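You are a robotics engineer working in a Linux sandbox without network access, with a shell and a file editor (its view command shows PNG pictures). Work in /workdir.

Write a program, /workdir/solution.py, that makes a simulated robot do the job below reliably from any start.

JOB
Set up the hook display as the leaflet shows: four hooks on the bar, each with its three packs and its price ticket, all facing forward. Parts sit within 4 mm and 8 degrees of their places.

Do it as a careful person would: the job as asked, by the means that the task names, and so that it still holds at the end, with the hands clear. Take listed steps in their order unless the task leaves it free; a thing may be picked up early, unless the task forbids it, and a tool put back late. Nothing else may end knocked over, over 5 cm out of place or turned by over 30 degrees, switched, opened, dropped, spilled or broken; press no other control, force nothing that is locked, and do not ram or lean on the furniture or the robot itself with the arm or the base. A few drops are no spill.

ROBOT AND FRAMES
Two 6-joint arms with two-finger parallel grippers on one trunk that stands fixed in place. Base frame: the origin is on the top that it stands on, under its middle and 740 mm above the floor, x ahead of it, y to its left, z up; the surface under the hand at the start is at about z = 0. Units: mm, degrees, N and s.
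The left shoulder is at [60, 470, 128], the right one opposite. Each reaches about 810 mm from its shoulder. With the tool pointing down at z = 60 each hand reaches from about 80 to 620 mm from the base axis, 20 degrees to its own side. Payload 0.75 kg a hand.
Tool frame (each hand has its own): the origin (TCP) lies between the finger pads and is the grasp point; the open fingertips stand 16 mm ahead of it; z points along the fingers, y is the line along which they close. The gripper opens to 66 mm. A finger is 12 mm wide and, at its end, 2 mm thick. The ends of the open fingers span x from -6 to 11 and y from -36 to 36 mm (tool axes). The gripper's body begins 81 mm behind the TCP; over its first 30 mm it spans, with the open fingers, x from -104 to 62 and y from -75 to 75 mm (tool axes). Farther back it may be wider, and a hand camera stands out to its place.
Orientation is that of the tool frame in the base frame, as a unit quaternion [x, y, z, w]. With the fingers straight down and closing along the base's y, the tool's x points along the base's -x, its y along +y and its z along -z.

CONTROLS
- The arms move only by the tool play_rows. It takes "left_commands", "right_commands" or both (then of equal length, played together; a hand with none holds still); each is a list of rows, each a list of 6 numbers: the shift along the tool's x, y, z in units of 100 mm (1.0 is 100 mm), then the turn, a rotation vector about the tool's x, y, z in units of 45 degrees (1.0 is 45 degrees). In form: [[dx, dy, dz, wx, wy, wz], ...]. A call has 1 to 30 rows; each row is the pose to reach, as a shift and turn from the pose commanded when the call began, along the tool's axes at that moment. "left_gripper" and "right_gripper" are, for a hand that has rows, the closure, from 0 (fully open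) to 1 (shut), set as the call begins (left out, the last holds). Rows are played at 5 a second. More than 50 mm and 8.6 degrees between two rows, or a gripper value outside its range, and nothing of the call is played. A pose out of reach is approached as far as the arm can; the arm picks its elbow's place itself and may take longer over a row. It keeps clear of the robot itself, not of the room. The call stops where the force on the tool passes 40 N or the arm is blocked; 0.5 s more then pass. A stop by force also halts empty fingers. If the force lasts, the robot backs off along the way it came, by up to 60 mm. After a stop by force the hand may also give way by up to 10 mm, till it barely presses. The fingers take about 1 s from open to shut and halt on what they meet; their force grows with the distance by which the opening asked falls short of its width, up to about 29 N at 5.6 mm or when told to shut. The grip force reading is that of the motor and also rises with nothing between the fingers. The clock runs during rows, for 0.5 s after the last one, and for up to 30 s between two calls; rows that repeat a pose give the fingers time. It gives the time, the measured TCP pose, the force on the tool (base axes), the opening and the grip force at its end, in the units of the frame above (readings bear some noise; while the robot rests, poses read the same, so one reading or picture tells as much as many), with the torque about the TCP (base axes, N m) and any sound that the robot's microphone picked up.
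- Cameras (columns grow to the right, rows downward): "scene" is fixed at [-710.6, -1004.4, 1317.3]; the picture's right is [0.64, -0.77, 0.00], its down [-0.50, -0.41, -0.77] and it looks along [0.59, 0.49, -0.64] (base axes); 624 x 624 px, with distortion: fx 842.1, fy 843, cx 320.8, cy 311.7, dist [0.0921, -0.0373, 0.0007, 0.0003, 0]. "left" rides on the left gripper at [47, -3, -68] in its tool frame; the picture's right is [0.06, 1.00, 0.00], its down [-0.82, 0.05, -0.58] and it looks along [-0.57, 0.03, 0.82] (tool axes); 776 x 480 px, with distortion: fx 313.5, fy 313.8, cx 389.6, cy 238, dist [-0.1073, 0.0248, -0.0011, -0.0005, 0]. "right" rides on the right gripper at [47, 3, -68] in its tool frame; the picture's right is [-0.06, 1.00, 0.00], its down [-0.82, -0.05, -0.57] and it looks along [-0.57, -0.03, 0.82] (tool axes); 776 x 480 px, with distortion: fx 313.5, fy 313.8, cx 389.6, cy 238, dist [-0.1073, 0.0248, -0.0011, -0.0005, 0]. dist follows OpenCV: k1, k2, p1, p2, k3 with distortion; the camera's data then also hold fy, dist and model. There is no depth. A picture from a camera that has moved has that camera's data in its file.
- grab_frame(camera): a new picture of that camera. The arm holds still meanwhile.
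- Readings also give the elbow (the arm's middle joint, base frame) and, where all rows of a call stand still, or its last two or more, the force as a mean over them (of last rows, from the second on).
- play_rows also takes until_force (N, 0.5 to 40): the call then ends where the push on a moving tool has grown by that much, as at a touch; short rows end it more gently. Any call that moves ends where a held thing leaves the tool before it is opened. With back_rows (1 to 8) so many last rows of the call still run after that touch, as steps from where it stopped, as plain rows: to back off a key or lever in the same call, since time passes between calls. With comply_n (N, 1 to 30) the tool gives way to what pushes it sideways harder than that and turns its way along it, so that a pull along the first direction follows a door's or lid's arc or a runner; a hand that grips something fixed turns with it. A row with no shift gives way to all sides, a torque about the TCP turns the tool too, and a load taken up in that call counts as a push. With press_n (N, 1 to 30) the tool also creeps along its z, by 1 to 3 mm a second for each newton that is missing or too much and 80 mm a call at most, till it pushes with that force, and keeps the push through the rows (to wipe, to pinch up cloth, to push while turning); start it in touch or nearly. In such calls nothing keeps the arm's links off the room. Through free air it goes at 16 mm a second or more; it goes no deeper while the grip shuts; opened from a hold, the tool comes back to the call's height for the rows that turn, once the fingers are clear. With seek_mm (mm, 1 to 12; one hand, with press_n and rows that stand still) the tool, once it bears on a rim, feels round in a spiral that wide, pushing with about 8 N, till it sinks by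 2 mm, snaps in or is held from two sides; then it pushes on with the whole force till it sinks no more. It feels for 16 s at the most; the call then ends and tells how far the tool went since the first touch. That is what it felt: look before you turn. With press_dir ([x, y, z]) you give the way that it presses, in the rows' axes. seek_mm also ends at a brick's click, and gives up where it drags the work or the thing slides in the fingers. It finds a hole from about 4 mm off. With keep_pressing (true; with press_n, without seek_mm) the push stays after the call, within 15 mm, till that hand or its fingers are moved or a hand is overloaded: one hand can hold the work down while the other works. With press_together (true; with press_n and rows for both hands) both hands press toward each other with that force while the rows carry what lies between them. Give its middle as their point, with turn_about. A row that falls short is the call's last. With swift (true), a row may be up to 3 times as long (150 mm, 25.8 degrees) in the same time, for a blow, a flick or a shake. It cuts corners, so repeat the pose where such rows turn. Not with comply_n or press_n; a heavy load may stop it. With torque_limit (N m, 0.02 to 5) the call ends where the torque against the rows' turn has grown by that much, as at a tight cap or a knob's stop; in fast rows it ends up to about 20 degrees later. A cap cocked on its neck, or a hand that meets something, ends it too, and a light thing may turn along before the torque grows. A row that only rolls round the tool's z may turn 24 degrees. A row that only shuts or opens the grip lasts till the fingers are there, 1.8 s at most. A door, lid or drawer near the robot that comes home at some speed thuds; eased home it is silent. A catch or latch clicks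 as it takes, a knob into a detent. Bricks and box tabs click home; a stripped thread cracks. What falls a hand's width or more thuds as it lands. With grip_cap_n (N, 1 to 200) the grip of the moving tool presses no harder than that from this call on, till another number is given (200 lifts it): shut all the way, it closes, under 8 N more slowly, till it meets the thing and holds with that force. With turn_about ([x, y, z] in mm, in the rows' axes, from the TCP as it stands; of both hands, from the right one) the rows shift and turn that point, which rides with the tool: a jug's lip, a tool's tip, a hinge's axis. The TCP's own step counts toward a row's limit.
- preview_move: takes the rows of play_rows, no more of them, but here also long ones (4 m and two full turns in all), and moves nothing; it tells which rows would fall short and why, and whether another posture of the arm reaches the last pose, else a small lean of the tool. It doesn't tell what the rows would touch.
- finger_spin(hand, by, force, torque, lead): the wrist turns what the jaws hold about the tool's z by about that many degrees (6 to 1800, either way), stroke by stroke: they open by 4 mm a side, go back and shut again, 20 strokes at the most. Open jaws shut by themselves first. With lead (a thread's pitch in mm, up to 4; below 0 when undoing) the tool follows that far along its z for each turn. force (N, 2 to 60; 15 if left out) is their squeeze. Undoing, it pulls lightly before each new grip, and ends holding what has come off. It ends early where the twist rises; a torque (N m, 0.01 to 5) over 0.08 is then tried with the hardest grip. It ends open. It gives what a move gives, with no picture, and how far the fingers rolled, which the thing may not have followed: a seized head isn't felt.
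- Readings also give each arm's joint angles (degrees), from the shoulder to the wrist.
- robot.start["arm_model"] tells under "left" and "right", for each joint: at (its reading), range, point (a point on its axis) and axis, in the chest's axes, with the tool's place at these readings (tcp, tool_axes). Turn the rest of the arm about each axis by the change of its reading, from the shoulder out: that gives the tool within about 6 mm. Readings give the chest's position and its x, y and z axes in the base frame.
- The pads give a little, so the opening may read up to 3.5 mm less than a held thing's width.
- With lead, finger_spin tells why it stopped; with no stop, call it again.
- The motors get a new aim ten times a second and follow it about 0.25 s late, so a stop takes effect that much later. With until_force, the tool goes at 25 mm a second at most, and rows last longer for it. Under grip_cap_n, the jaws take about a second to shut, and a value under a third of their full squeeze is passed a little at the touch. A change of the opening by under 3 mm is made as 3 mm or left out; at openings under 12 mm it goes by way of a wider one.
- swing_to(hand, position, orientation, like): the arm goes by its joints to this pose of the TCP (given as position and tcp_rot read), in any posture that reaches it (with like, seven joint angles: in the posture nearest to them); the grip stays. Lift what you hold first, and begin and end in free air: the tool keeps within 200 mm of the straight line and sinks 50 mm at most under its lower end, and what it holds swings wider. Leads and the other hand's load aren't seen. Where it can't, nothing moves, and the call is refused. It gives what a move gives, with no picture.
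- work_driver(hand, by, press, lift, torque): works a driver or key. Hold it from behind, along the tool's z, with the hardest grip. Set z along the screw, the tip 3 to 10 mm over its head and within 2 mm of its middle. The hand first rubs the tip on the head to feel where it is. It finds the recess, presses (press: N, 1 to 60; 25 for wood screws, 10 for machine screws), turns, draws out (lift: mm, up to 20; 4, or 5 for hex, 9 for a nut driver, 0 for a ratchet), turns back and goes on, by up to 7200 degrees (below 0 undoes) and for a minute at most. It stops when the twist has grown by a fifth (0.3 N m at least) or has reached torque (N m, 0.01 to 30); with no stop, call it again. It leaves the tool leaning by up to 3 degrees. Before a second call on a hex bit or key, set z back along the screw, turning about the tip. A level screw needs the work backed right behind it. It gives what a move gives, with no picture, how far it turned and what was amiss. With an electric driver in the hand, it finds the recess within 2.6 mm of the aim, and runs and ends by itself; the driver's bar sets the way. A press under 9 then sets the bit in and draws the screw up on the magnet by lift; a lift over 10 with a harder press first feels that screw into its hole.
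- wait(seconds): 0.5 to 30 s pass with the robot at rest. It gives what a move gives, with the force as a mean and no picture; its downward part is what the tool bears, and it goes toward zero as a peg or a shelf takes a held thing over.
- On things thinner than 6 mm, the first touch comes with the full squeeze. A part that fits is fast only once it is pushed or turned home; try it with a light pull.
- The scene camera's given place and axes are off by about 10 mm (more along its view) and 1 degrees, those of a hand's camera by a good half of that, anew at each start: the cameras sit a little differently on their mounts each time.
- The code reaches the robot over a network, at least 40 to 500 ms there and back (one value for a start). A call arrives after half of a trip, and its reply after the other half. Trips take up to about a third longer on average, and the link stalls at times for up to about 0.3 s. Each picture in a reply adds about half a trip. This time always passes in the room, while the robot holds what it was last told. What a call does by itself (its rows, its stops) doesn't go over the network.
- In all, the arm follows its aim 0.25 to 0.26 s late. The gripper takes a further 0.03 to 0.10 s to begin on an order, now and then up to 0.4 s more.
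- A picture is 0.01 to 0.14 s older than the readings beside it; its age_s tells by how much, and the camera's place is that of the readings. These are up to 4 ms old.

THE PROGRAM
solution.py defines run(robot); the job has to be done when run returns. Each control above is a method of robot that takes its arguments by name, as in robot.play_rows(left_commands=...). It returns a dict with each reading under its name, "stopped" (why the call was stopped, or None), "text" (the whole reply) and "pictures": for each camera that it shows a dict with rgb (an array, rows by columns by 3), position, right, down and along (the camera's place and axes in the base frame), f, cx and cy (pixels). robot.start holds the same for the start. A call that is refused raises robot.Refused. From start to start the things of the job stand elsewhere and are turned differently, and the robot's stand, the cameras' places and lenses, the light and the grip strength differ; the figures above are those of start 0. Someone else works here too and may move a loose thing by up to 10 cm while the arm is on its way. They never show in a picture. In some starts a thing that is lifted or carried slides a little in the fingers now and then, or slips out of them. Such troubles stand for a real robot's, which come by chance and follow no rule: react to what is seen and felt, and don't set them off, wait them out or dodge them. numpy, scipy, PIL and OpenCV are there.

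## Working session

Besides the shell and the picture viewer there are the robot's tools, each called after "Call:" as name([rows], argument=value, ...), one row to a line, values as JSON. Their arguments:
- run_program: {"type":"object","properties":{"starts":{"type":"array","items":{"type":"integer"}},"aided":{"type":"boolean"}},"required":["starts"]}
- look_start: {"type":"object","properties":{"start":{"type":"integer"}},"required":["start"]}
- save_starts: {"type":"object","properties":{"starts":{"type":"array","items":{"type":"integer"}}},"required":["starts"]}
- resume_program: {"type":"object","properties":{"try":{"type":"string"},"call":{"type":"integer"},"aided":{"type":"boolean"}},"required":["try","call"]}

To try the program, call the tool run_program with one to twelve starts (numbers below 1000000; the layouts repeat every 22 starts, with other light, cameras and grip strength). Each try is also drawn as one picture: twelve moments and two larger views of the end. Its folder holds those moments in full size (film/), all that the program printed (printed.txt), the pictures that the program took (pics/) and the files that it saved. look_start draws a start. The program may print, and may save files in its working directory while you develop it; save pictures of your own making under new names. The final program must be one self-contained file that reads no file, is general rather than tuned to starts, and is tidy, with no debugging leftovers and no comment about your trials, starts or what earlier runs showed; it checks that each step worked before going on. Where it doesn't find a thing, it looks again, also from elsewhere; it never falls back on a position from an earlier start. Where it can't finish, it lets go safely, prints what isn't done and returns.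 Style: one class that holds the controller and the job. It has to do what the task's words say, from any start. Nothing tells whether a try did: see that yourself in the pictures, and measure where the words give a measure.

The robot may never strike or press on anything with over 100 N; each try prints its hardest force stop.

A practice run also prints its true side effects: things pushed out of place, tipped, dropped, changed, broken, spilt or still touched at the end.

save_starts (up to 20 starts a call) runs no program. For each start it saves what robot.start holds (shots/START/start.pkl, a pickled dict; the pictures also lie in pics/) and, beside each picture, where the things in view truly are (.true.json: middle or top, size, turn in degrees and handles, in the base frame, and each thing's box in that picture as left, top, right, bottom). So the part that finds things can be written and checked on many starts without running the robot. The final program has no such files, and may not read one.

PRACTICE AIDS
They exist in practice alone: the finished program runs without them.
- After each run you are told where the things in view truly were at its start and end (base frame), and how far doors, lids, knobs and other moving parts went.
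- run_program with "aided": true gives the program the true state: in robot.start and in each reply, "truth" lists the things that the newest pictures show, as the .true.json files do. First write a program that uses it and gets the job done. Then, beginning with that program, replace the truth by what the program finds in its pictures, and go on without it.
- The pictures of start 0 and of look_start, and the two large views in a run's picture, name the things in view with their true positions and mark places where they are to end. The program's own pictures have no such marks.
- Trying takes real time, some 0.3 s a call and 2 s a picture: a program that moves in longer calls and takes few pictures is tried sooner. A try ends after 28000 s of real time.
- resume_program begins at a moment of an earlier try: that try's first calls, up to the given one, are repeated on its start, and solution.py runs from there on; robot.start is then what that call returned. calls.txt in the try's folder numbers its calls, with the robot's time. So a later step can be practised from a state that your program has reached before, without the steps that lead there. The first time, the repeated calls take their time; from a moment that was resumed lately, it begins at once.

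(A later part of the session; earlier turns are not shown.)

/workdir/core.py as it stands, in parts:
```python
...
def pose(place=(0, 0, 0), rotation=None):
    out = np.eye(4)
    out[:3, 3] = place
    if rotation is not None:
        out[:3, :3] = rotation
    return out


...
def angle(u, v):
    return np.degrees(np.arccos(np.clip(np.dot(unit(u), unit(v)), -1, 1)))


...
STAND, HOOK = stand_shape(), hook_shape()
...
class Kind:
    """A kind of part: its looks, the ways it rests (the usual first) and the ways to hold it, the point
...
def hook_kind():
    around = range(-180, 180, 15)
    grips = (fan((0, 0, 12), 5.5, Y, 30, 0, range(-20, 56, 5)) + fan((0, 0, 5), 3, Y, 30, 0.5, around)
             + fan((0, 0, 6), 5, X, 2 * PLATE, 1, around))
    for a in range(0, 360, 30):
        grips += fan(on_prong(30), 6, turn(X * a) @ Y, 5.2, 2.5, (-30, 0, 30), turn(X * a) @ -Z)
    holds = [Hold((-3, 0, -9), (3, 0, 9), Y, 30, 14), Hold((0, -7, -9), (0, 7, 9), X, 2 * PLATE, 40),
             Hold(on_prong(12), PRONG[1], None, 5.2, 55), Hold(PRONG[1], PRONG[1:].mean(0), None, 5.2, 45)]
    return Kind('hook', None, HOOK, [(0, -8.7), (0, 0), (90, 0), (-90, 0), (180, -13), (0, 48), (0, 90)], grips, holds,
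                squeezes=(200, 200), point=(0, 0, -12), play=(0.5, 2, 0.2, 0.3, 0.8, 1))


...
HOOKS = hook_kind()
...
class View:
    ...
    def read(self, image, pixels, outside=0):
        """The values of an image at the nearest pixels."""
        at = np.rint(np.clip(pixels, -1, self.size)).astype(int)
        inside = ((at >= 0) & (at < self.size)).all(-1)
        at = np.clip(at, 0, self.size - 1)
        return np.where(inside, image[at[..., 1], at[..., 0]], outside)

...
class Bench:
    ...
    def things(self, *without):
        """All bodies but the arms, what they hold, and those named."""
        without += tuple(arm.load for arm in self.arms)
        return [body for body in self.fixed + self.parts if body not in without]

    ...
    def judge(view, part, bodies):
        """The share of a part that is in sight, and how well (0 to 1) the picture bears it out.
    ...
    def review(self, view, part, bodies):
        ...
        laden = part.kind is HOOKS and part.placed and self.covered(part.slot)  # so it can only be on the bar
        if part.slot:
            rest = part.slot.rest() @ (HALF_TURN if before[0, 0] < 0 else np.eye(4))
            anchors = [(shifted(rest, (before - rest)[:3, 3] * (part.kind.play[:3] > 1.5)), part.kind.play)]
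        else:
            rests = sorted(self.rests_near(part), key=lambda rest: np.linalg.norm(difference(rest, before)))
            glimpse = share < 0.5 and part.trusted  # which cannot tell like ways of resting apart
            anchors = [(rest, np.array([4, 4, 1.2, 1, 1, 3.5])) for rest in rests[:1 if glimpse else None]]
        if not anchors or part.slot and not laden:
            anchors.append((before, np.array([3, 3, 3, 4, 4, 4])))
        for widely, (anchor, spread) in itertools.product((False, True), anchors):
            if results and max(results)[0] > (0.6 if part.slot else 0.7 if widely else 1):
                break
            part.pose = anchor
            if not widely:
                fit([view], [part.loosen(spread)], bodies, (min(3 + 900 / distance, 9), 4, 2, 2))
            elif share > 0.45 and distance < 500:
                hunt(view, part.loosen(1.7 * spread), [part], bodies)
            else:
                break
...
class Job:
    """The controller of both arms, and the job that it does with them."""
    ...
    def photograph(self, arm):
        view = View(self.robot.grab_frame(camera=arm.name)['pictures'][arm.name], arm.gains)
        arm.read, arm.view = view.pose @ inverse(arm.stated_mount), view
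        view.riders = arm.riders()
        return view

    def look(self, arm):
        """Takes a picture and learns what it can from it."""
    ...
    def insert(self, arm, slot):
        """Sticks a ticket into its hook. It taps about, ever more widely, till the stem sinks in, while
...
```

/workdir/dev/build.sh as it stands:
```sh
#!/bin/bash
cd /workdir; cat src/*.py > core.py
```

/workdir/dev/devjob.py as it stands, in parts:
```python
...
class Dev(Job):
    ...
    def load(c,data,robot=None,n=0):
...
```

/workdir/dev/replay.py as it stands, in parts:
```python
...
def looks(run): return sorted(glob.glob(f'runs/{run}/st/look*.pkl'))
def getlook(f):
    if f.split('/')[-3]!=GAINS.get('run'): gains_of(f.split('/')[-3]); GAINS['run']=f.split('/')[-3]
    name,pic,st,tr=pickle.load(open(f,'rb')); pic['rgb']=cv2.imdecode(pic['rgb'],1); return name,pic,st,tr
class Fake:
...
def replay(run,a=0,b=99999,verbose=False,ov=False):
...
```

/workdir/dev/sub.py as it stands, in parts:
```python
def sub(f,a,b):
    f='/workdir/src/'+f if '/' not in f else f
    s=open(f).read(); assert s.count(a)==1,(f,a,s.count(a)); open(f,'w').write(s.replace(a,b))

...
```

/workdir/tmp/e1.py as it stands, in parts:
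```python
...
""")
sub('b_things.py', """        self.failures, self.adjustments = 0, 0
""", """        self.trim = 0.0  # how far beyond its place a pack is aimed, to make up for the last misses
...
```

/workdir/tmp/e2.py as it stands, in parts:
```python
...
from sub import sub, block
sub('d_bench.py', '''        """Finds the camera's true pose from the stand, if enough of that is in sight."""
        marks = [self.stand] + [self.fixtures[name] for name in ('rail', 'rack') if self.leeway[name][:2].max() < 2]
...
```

```bash
cd /workdir; cp core.py tmp/core_old.py; cat > tmp/e3.py <<'E'
import sys; sys.path.insert(0,'dev')
from sub import sub, block
sub('b_things.py', """    return Kind('hook', None, HOOK, [(0, -8.7), (0, 0), (90, 0), (-90, 0), (180, -13), (0, 48), (0, 90)], grips, holds,
""", """    rests = [(0, -8.7), (0, 0), (90, 0), (-90, 0), (90, -7.3), (-90, -7.3), (180, -13), (180, 0), (0, 48), (0, 90)]
    return Kind('hook', None, HOOK, rests, grips, holds,
""")
sub('d_bench.py', """        if not anchors or part.slot and not laden:
""", """        if not anchors or not laden and (part.slot or part.kind is HOOKS and share > 0.8 and distance < 300):
""")
sub('d_bench.py', "(0.6 if part.slot else 0.7 if widely else 1)", "(0.6 if part.slot else 0.7 if widely or anchor is before else 1)")
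E
python tmp/e3.py; dev/build.sh; time python tmp/p170.py 286 333 | cut -d']' -f2-; cat tmp/tk12.out
```

```text
 []
 [(array([381.2,  32.1,  10.5]), 5, array([ 0.1, -1. , -0. ]), True, [1.0, 0.84], 1.0)]
 [(array([381.2,  32.1,  10.5]), 5, array([ 0.1, -1. , -0. ]), False, [0.0, 0.0], 1.0)]
 [(array([378.7,  31.7,   9.4]), 5, array([ 0.1, -1. ,  0. ]), True, [0.82, 0.71], np.float64(0.42))]
 [(array([382.7,  33.3,   9.9]), 5, array([ 0.1, -1. , -0. ]), True, [1.0, 0.73], np.float64(0.08))]
 [(array([382.7,  33.3,   9.9]), 5, array([ 0.1, -1. , -0. ]), False, [0.02, 0.27], np.float64(0.08))]
 [(array([380.1,  31.6,  10.1]), 5, array([ 0.1, -1. ,  0. ]), True, [0.87, 0.76], np.float64(0.02))]
 [(array([380.1,  31.6,  10.1]), 5, array([ 0.1, -1. ,  0. ]), True, [0.4, 0.88], np.float64(0.02))]
 [(array([380.1,  31.6,  10.1]), 5, array([ 0.1, -1. ,  0. ]), False, [0.0, 0.0], np.float64(0.02))]
 [(array([380.1,  31.6,  10.1]), 5, array([ 0.1, -1. ,  0. ]), False, [0.0, 0.0], np.float64(0.02))]
 [(array([380.1,  31.6,  10.1]), 5, array([ 0.1, -1. ,  0. ]), False, [0.0, 0.0], np.float64(0.02))]
 [(array([380.1,  31.6,  10.1]), 5, array([ 0.1, -1. ,  0. ]), False, [0.55, 0.75], np.float64(0.02))]
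 [(array([381.4,  34.1,   9.9]), 5, array([ 0.1, -1. , -0. ]), True, [0.96, 0.85], np.float64(0.0))]
 [(array([382.6,  32.7,   9.8]), 5, array([ 0.1, -1. , -0. ]), True, [1.0, 0.81], np.float64(0.0))]
 [(array([382.8,  32.5,  10.3]), 5, array([ 0.1, -1. , -0. ]), True, [1.0, 0.75], np.float64(0.0))]
 [(array([383.6,  32.5,  12.8]), 5, array([ 0.2, -1. ,  0. ]), True, [1.0, 0.88], np.float64(0.0))]
 [(array([383.6,  32.5,  12.9]), 5, array([ 0.2, -1. ,  0. ]), True, [1.0, 0.85], np.float64(0.0))]
 [(array([383.8,  32.5,  12.9]), 5, array([ 0.2, -1. ,  0. ]), True, [1.0, 0.83], np.float64(0.0))]
 [(array([383.8,  32.5,  12.9]), 5, array([ 0.2, -1. ,  0. ]), True, [1.0, 0.41], np.float64(0.0))]
90 taps [ 0 61 14  8  2  3  0  0  0  1  0  1]
mean [-0.1   0.12  1.47 -0.04  0.19  1.36 -1.82  0.13  0.14]
std  [ 0.36  0.73  6.34  0.44  0.83  6.33 18.72  0.71  0.79]
unlocated 0 unseen 0
040_start111 r r 3 11111111 -0.0 -1.1 1.9 -1.6 0.8 1.4 0.5 1.7 0.5
040_start117 r y 1 111111 0.2 0.1 0.5 0.0 3.5 -0.5 4.2 0.5 0.8
040_start126 l g 1 111111 0.4 2.5 0.8 0.5 -0.9 -0.1 -1.3 0.4 -0.1
041_start201 r y 1 111111 -0.3 0.8 0.1 -1.6 0.9 0.5 0.2 1.9 0.7
041_start216 l g 1 111111 -1.8 -1.7 60.9 -1.6 -2.1 60.9 -178.2 0.7 -5.3
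041_start217 l g 1 111111 -0.7 -0.6 0.5 -1.0 -2.7 -0.5 -3.3 0.9 -1.1
041_start217 r r 1 111111 -0.1 1.6 -1.0 0.0 2.5 -0.8 3.4 0.5 -0.4
real	0m23.275s
user	0m22.203s
sys	0m1.027s
```

View /workdir/tmp/m.jpg

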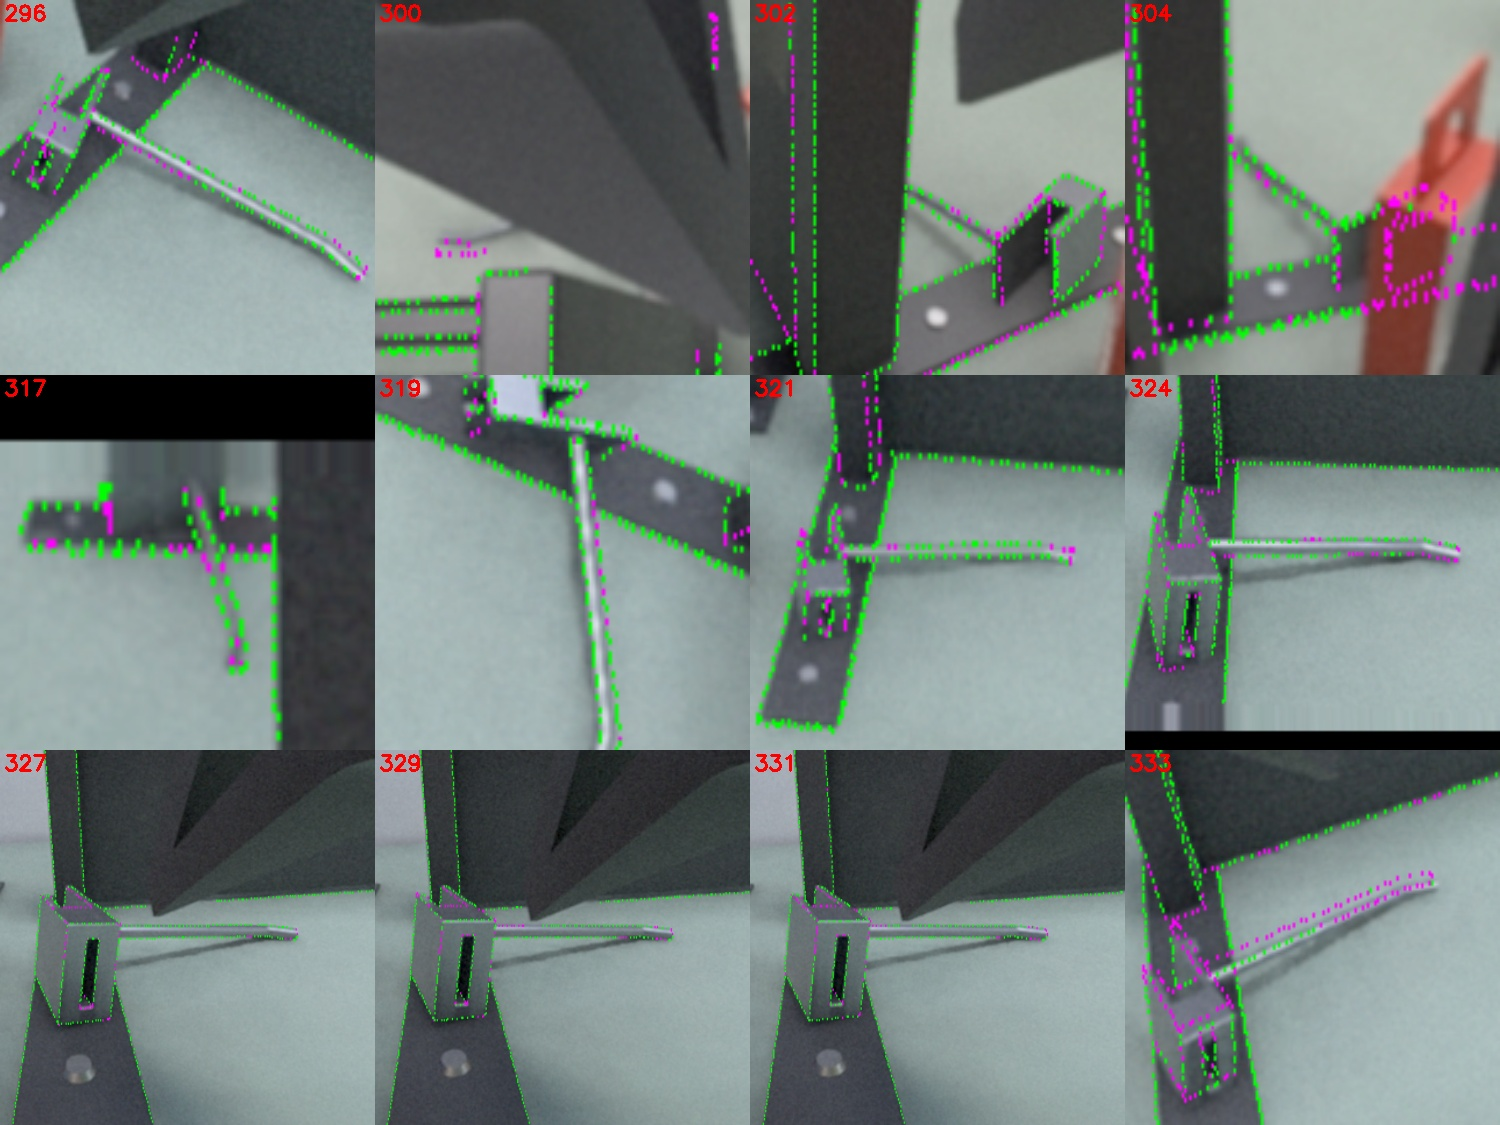

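```bash
cd /workdir; mkdir -p tmp/oldcore; cp tmp/core_old.py tmp/oldcore/core.py; cat > dev/hk.py <<'E'
# hk.py [old] : loose hooks in close logged views, against the truth
import sys
if 'old' in sys.argv: sys.path.insert(0,'/workdir/tmp/oldcore'); import os; os.environ['OPENBLAS_NUM_THREADS']='1'; import core
from devjob import *
import replay,glob
for r in sorted(glob.glob('runs/04[01]_start*')):
    for f in replay.looks(r[5:])[:130]:
        name,pic,st,tr=replay.getlook(f)
        if not tr: continue
        eye=np.array(pic['position']); T=[t for t in tr if 'hook' in t['name'] and t['centre'][2]<40 and np.linalg.norm(t['centre']-eye)<200]
        if not T: continue
        j=Dev.load(st,None,int(f[-8:-4])); arm=j.arms[name=='right']; B=j.bench
        if B is None or arm.load: continue
        j.robot=replay.Fake(); j.robot.pic=pic; j.photograph=lambda arm:Job.photograph(j,arm); B.missing=lambda:[]
        off=np.round((B.origin-[35,35,0])/50)*50+[35,35,0]-B.origin
        v=Job.look(j,arm)
        for t in T:
            H=[p for p in B.parts if p.kind is HOOKS and np.linalg.norm(p.middle+off-t['centre'])<30]
            for p in H: print(r[5:],f[-8:-4],int(p.seen==v.number),*np.round(np.r_[p.middle+off-t['centre'],angle(p.pose[:3,2],Z)-t.get('tilt',0),B.judge(v,p,B.things())],2),flush=True)
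E
(python dev/hk.py old > tmp/hk.old 2>&1 &); (python dev/hk.py > tmp/hk.new 2>&1 &); ls runs/055_start169/film
```

```text
00_0s.png
01_51s.png
02_99s.png
03_128s.png
04_240s.png
05_420s.png
06_593s.png
07_853s.png
08_1186s.png
09_1388s.png
10_1622s.png
11_1853s.png
```

View /workdir/runs/055_start169/film.png

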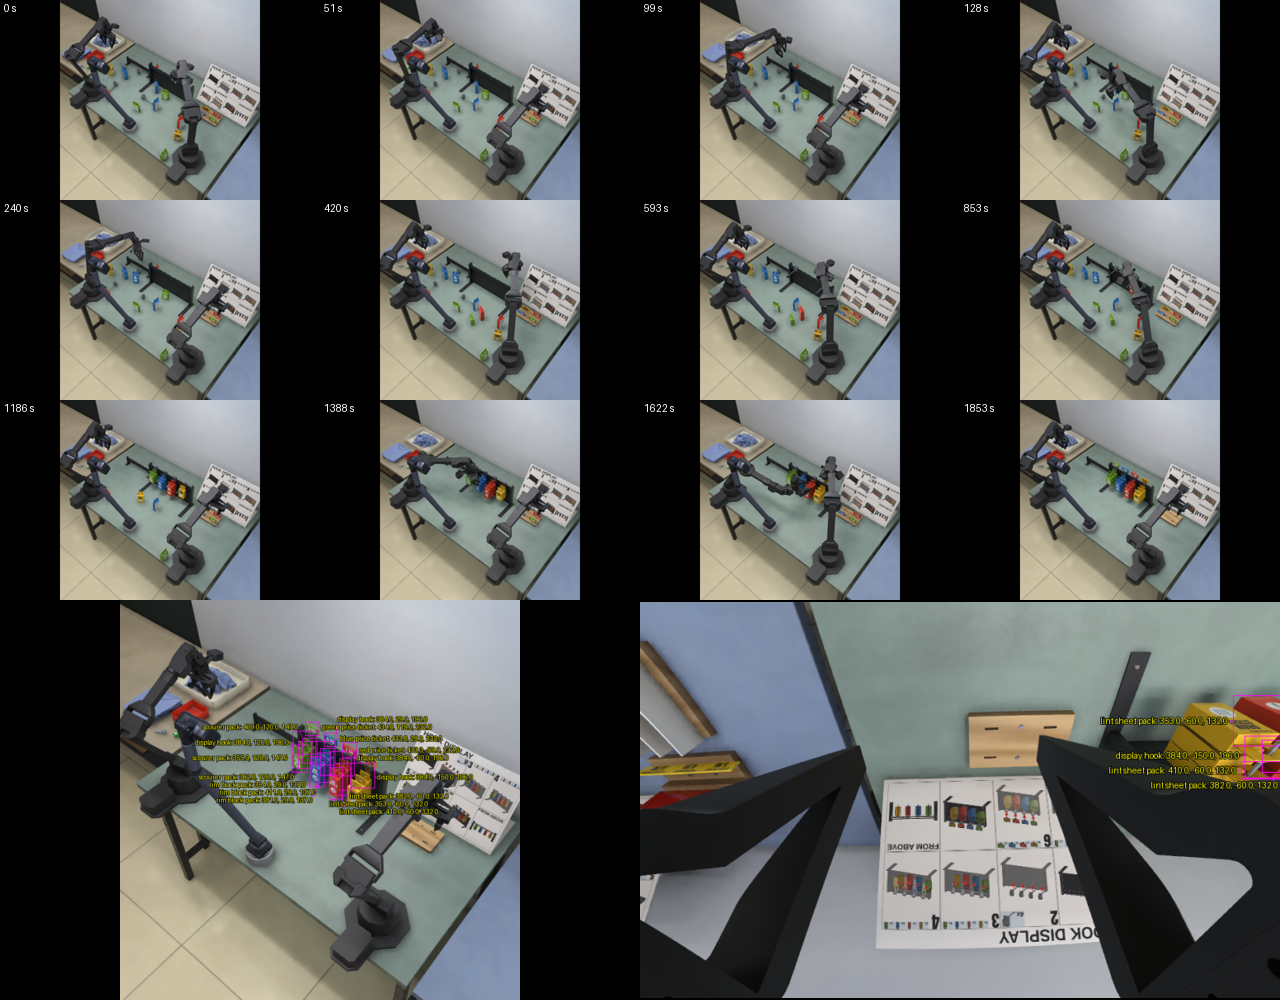

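```bash
cd /workdir; ps aux | grep python | head; wc -l tmp/hk.old tmp/hk.new; diff tmp/hk.old tmp/hk.new | head -50
```

```text
agent    20407  0.0  0.0   4320  2664 ?        S    13:02   0:00 grep python
  39 tmp/hk.old
  39 tmp/hk.new
  78 total
12c12
< 040_start111 0061 1 1.73 1.19 -3.43 1.14 1.0 0.72
---
> 040_start111 0061 1 1.46 -0.4 -3.37 3.12 1.0 0.75
```

```bash
cd /workdir; dev/build.sh; awk 'length>120' core.py | wc -l; diff -r src src_v11 | head -120; wc -l core.py
```

```text
0
diff -r src/b_things.py src_v11/b_things.py
241,242c241
<     rests = [(0, -8.7), (0, 0), (90, 0), (-90, 0), (90, -7.3), (-90, -7.3), (180, -13), (180, 0), (0, 48), (0, 90)]
<     return Kind('hook', None, HOOK, rests, grips, holds,
---
>     return Kind('hook', None, HOOK, [(0, -8.7), (0, 0), (90, 0), (-90, 0), (180, -13), (0, 48), (0, 90)], grips, holds,
diff -r src/d_bench.py src_v11/d_bench.py
187,188c187
<         """Finds the camera's true pose from the stand, if enough of that is in sight. A ticket in the
<         hand leaves only some parallel edges of it to see, so the hooks have to tell these apart."""
---
>         """Finds the camera's true pose from the stand, if enough of that is in sight."""
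190,191d188
<         if arm.load and arm.load.kind.name == 'ticket':
<             marks += [slot.part for slot in self.steps[0] if slot.done]
271c268
<         if not anchors or not laden and (part.slot or part.kind is HOOKS and share > 0.8 and distance < 300):
---
>         if not anchors or part.slot and not laden:
274c271
<             if results and max(results)[0] > (0.6 if part.slot else 0.7 if widely or anchor is before else 1):
---
>             if results and max(results)[0] > (0.6 if part.slot else 0.7 if widely else 1):
2953 core.py
```

```bash
cd /workdir; for i in $(seq 1 110); do if pgrep -f dev/hk.py >/dev/null; then sleep 5; else break; fi; done; wc -l tmp/hk.old tmp/hk.new; diff tmp/hk.old tmp/hk.new | head -80
```

```text
  286 tmp/hk.old
  286 tmp/hk.new
  572 total
12c12
< 040_start111 0061 1 1.73 1.19 -3.43 1.14 1.0 0.72
---
> 040_start111 0061 1 1.46 -0.4 -3.37 3.12 1.0 0.75
72c72
< 040_start117 0249 1 -0.73 -1.64 -3.04 1.26 1.0 0.83
---
> 040_start117 0249 1 -0.69 -2.58 -5.44 2.94 1.0 0.81
87c87
< 040_start122 0159 1 -1.64 -0.59 -1.47 0.32 1.0 0.67
---
> 040_start122 0159 1 -1.41 -1.21 -1.44 0.37 1.0 0.76
89c89
< 040_start122 0165 1 0.32 -0.86 -2.56 1.04 1.0 0.83
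---
> 040_start122 0165 1 0.26 -0.72 -2.57 1.47 1.0 0.86
119c119
< 040_start124 0225 1 0.83 0.87 -1.91 -0.96 0.86 0.66
---
> 040_start124 0225 1 0.99 -0.89 -1.89 -1.0 0.86 0.69
230c230
< 041_start216 0115 1 1.02 -0.31 -0.97 0.17 0.82 0.82
---
> 041_start216 0115 1 0.81 -0.28 -1.03 0.1 0.82 0.83
260,267c260,267
< 041_start218 0229 1 2.83 11.2 -13.24 -11.8 0.7 0.64
< 041_start218 0231 1 3.69 10.83 -10.98 -11.29 0.69 0.7
< 041_start218 0236 1 4.49 11.72 -13.56 -11.29 0.64 0.69
< 041_start218 0243 0 -2.24 7.59 -9.85 -11.97 1.0 0.27
< 041_start218 0245 0 -2.24 7.59 -9.85 -11.97 1.0 0.29
< 041_start218 0247 0 -2.24 7.59 -9.85 -11.97 1.0 0.28
< 041_start218 0262 1 -1.57 0.19 0.07 -177.28 1.0 0.74
< 041_start218 0264 1 -2.94 -1.5 -1.24 -175.2 1.0 0.75
---
> 041_start218 0229 1 -0.6 0.95 -0.53 -0.28 0.68 0.87
> 041_start218 0231 1 -0.46 1.19 -0.33 -0.34 0.65 0.84
> 041_start218 0236 1 -0.97 0.33 0.03 -0.51 0.62 0.86
> 041_start218 0243 1 -0.75 1.48 -2.07 -0.4 1.0 0.87
> 041_start218 0245 1 -0.86 1.63 -1.51 -0.43 1.0 0.92
> 041_start218 0247 1 -0.77 1.2 -0.83 -0.2 1.0 0.88
> 041_start218 0262 1 -1.97 -0.08 0.96 -175.92 1.0 0.85
> 041_start218 0264 1 -3.73 -0.51 -1.51 -174.5 1.0 0.79
```

```bash
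cd /workdir; timeout 300 python dev/dry.py 0 2>&1 | tail -5; dev/build.sh; cp core.py solution.py; rm -rf src_v12; cp -r src src_v12; cp solution.py old/solution_v12.py; python -c "import ast;ast.parse(open('solution.py').read())"
```

```text
0 moves 30 rows 4890 looks 188 cpu 44 undone [] parts 20
```

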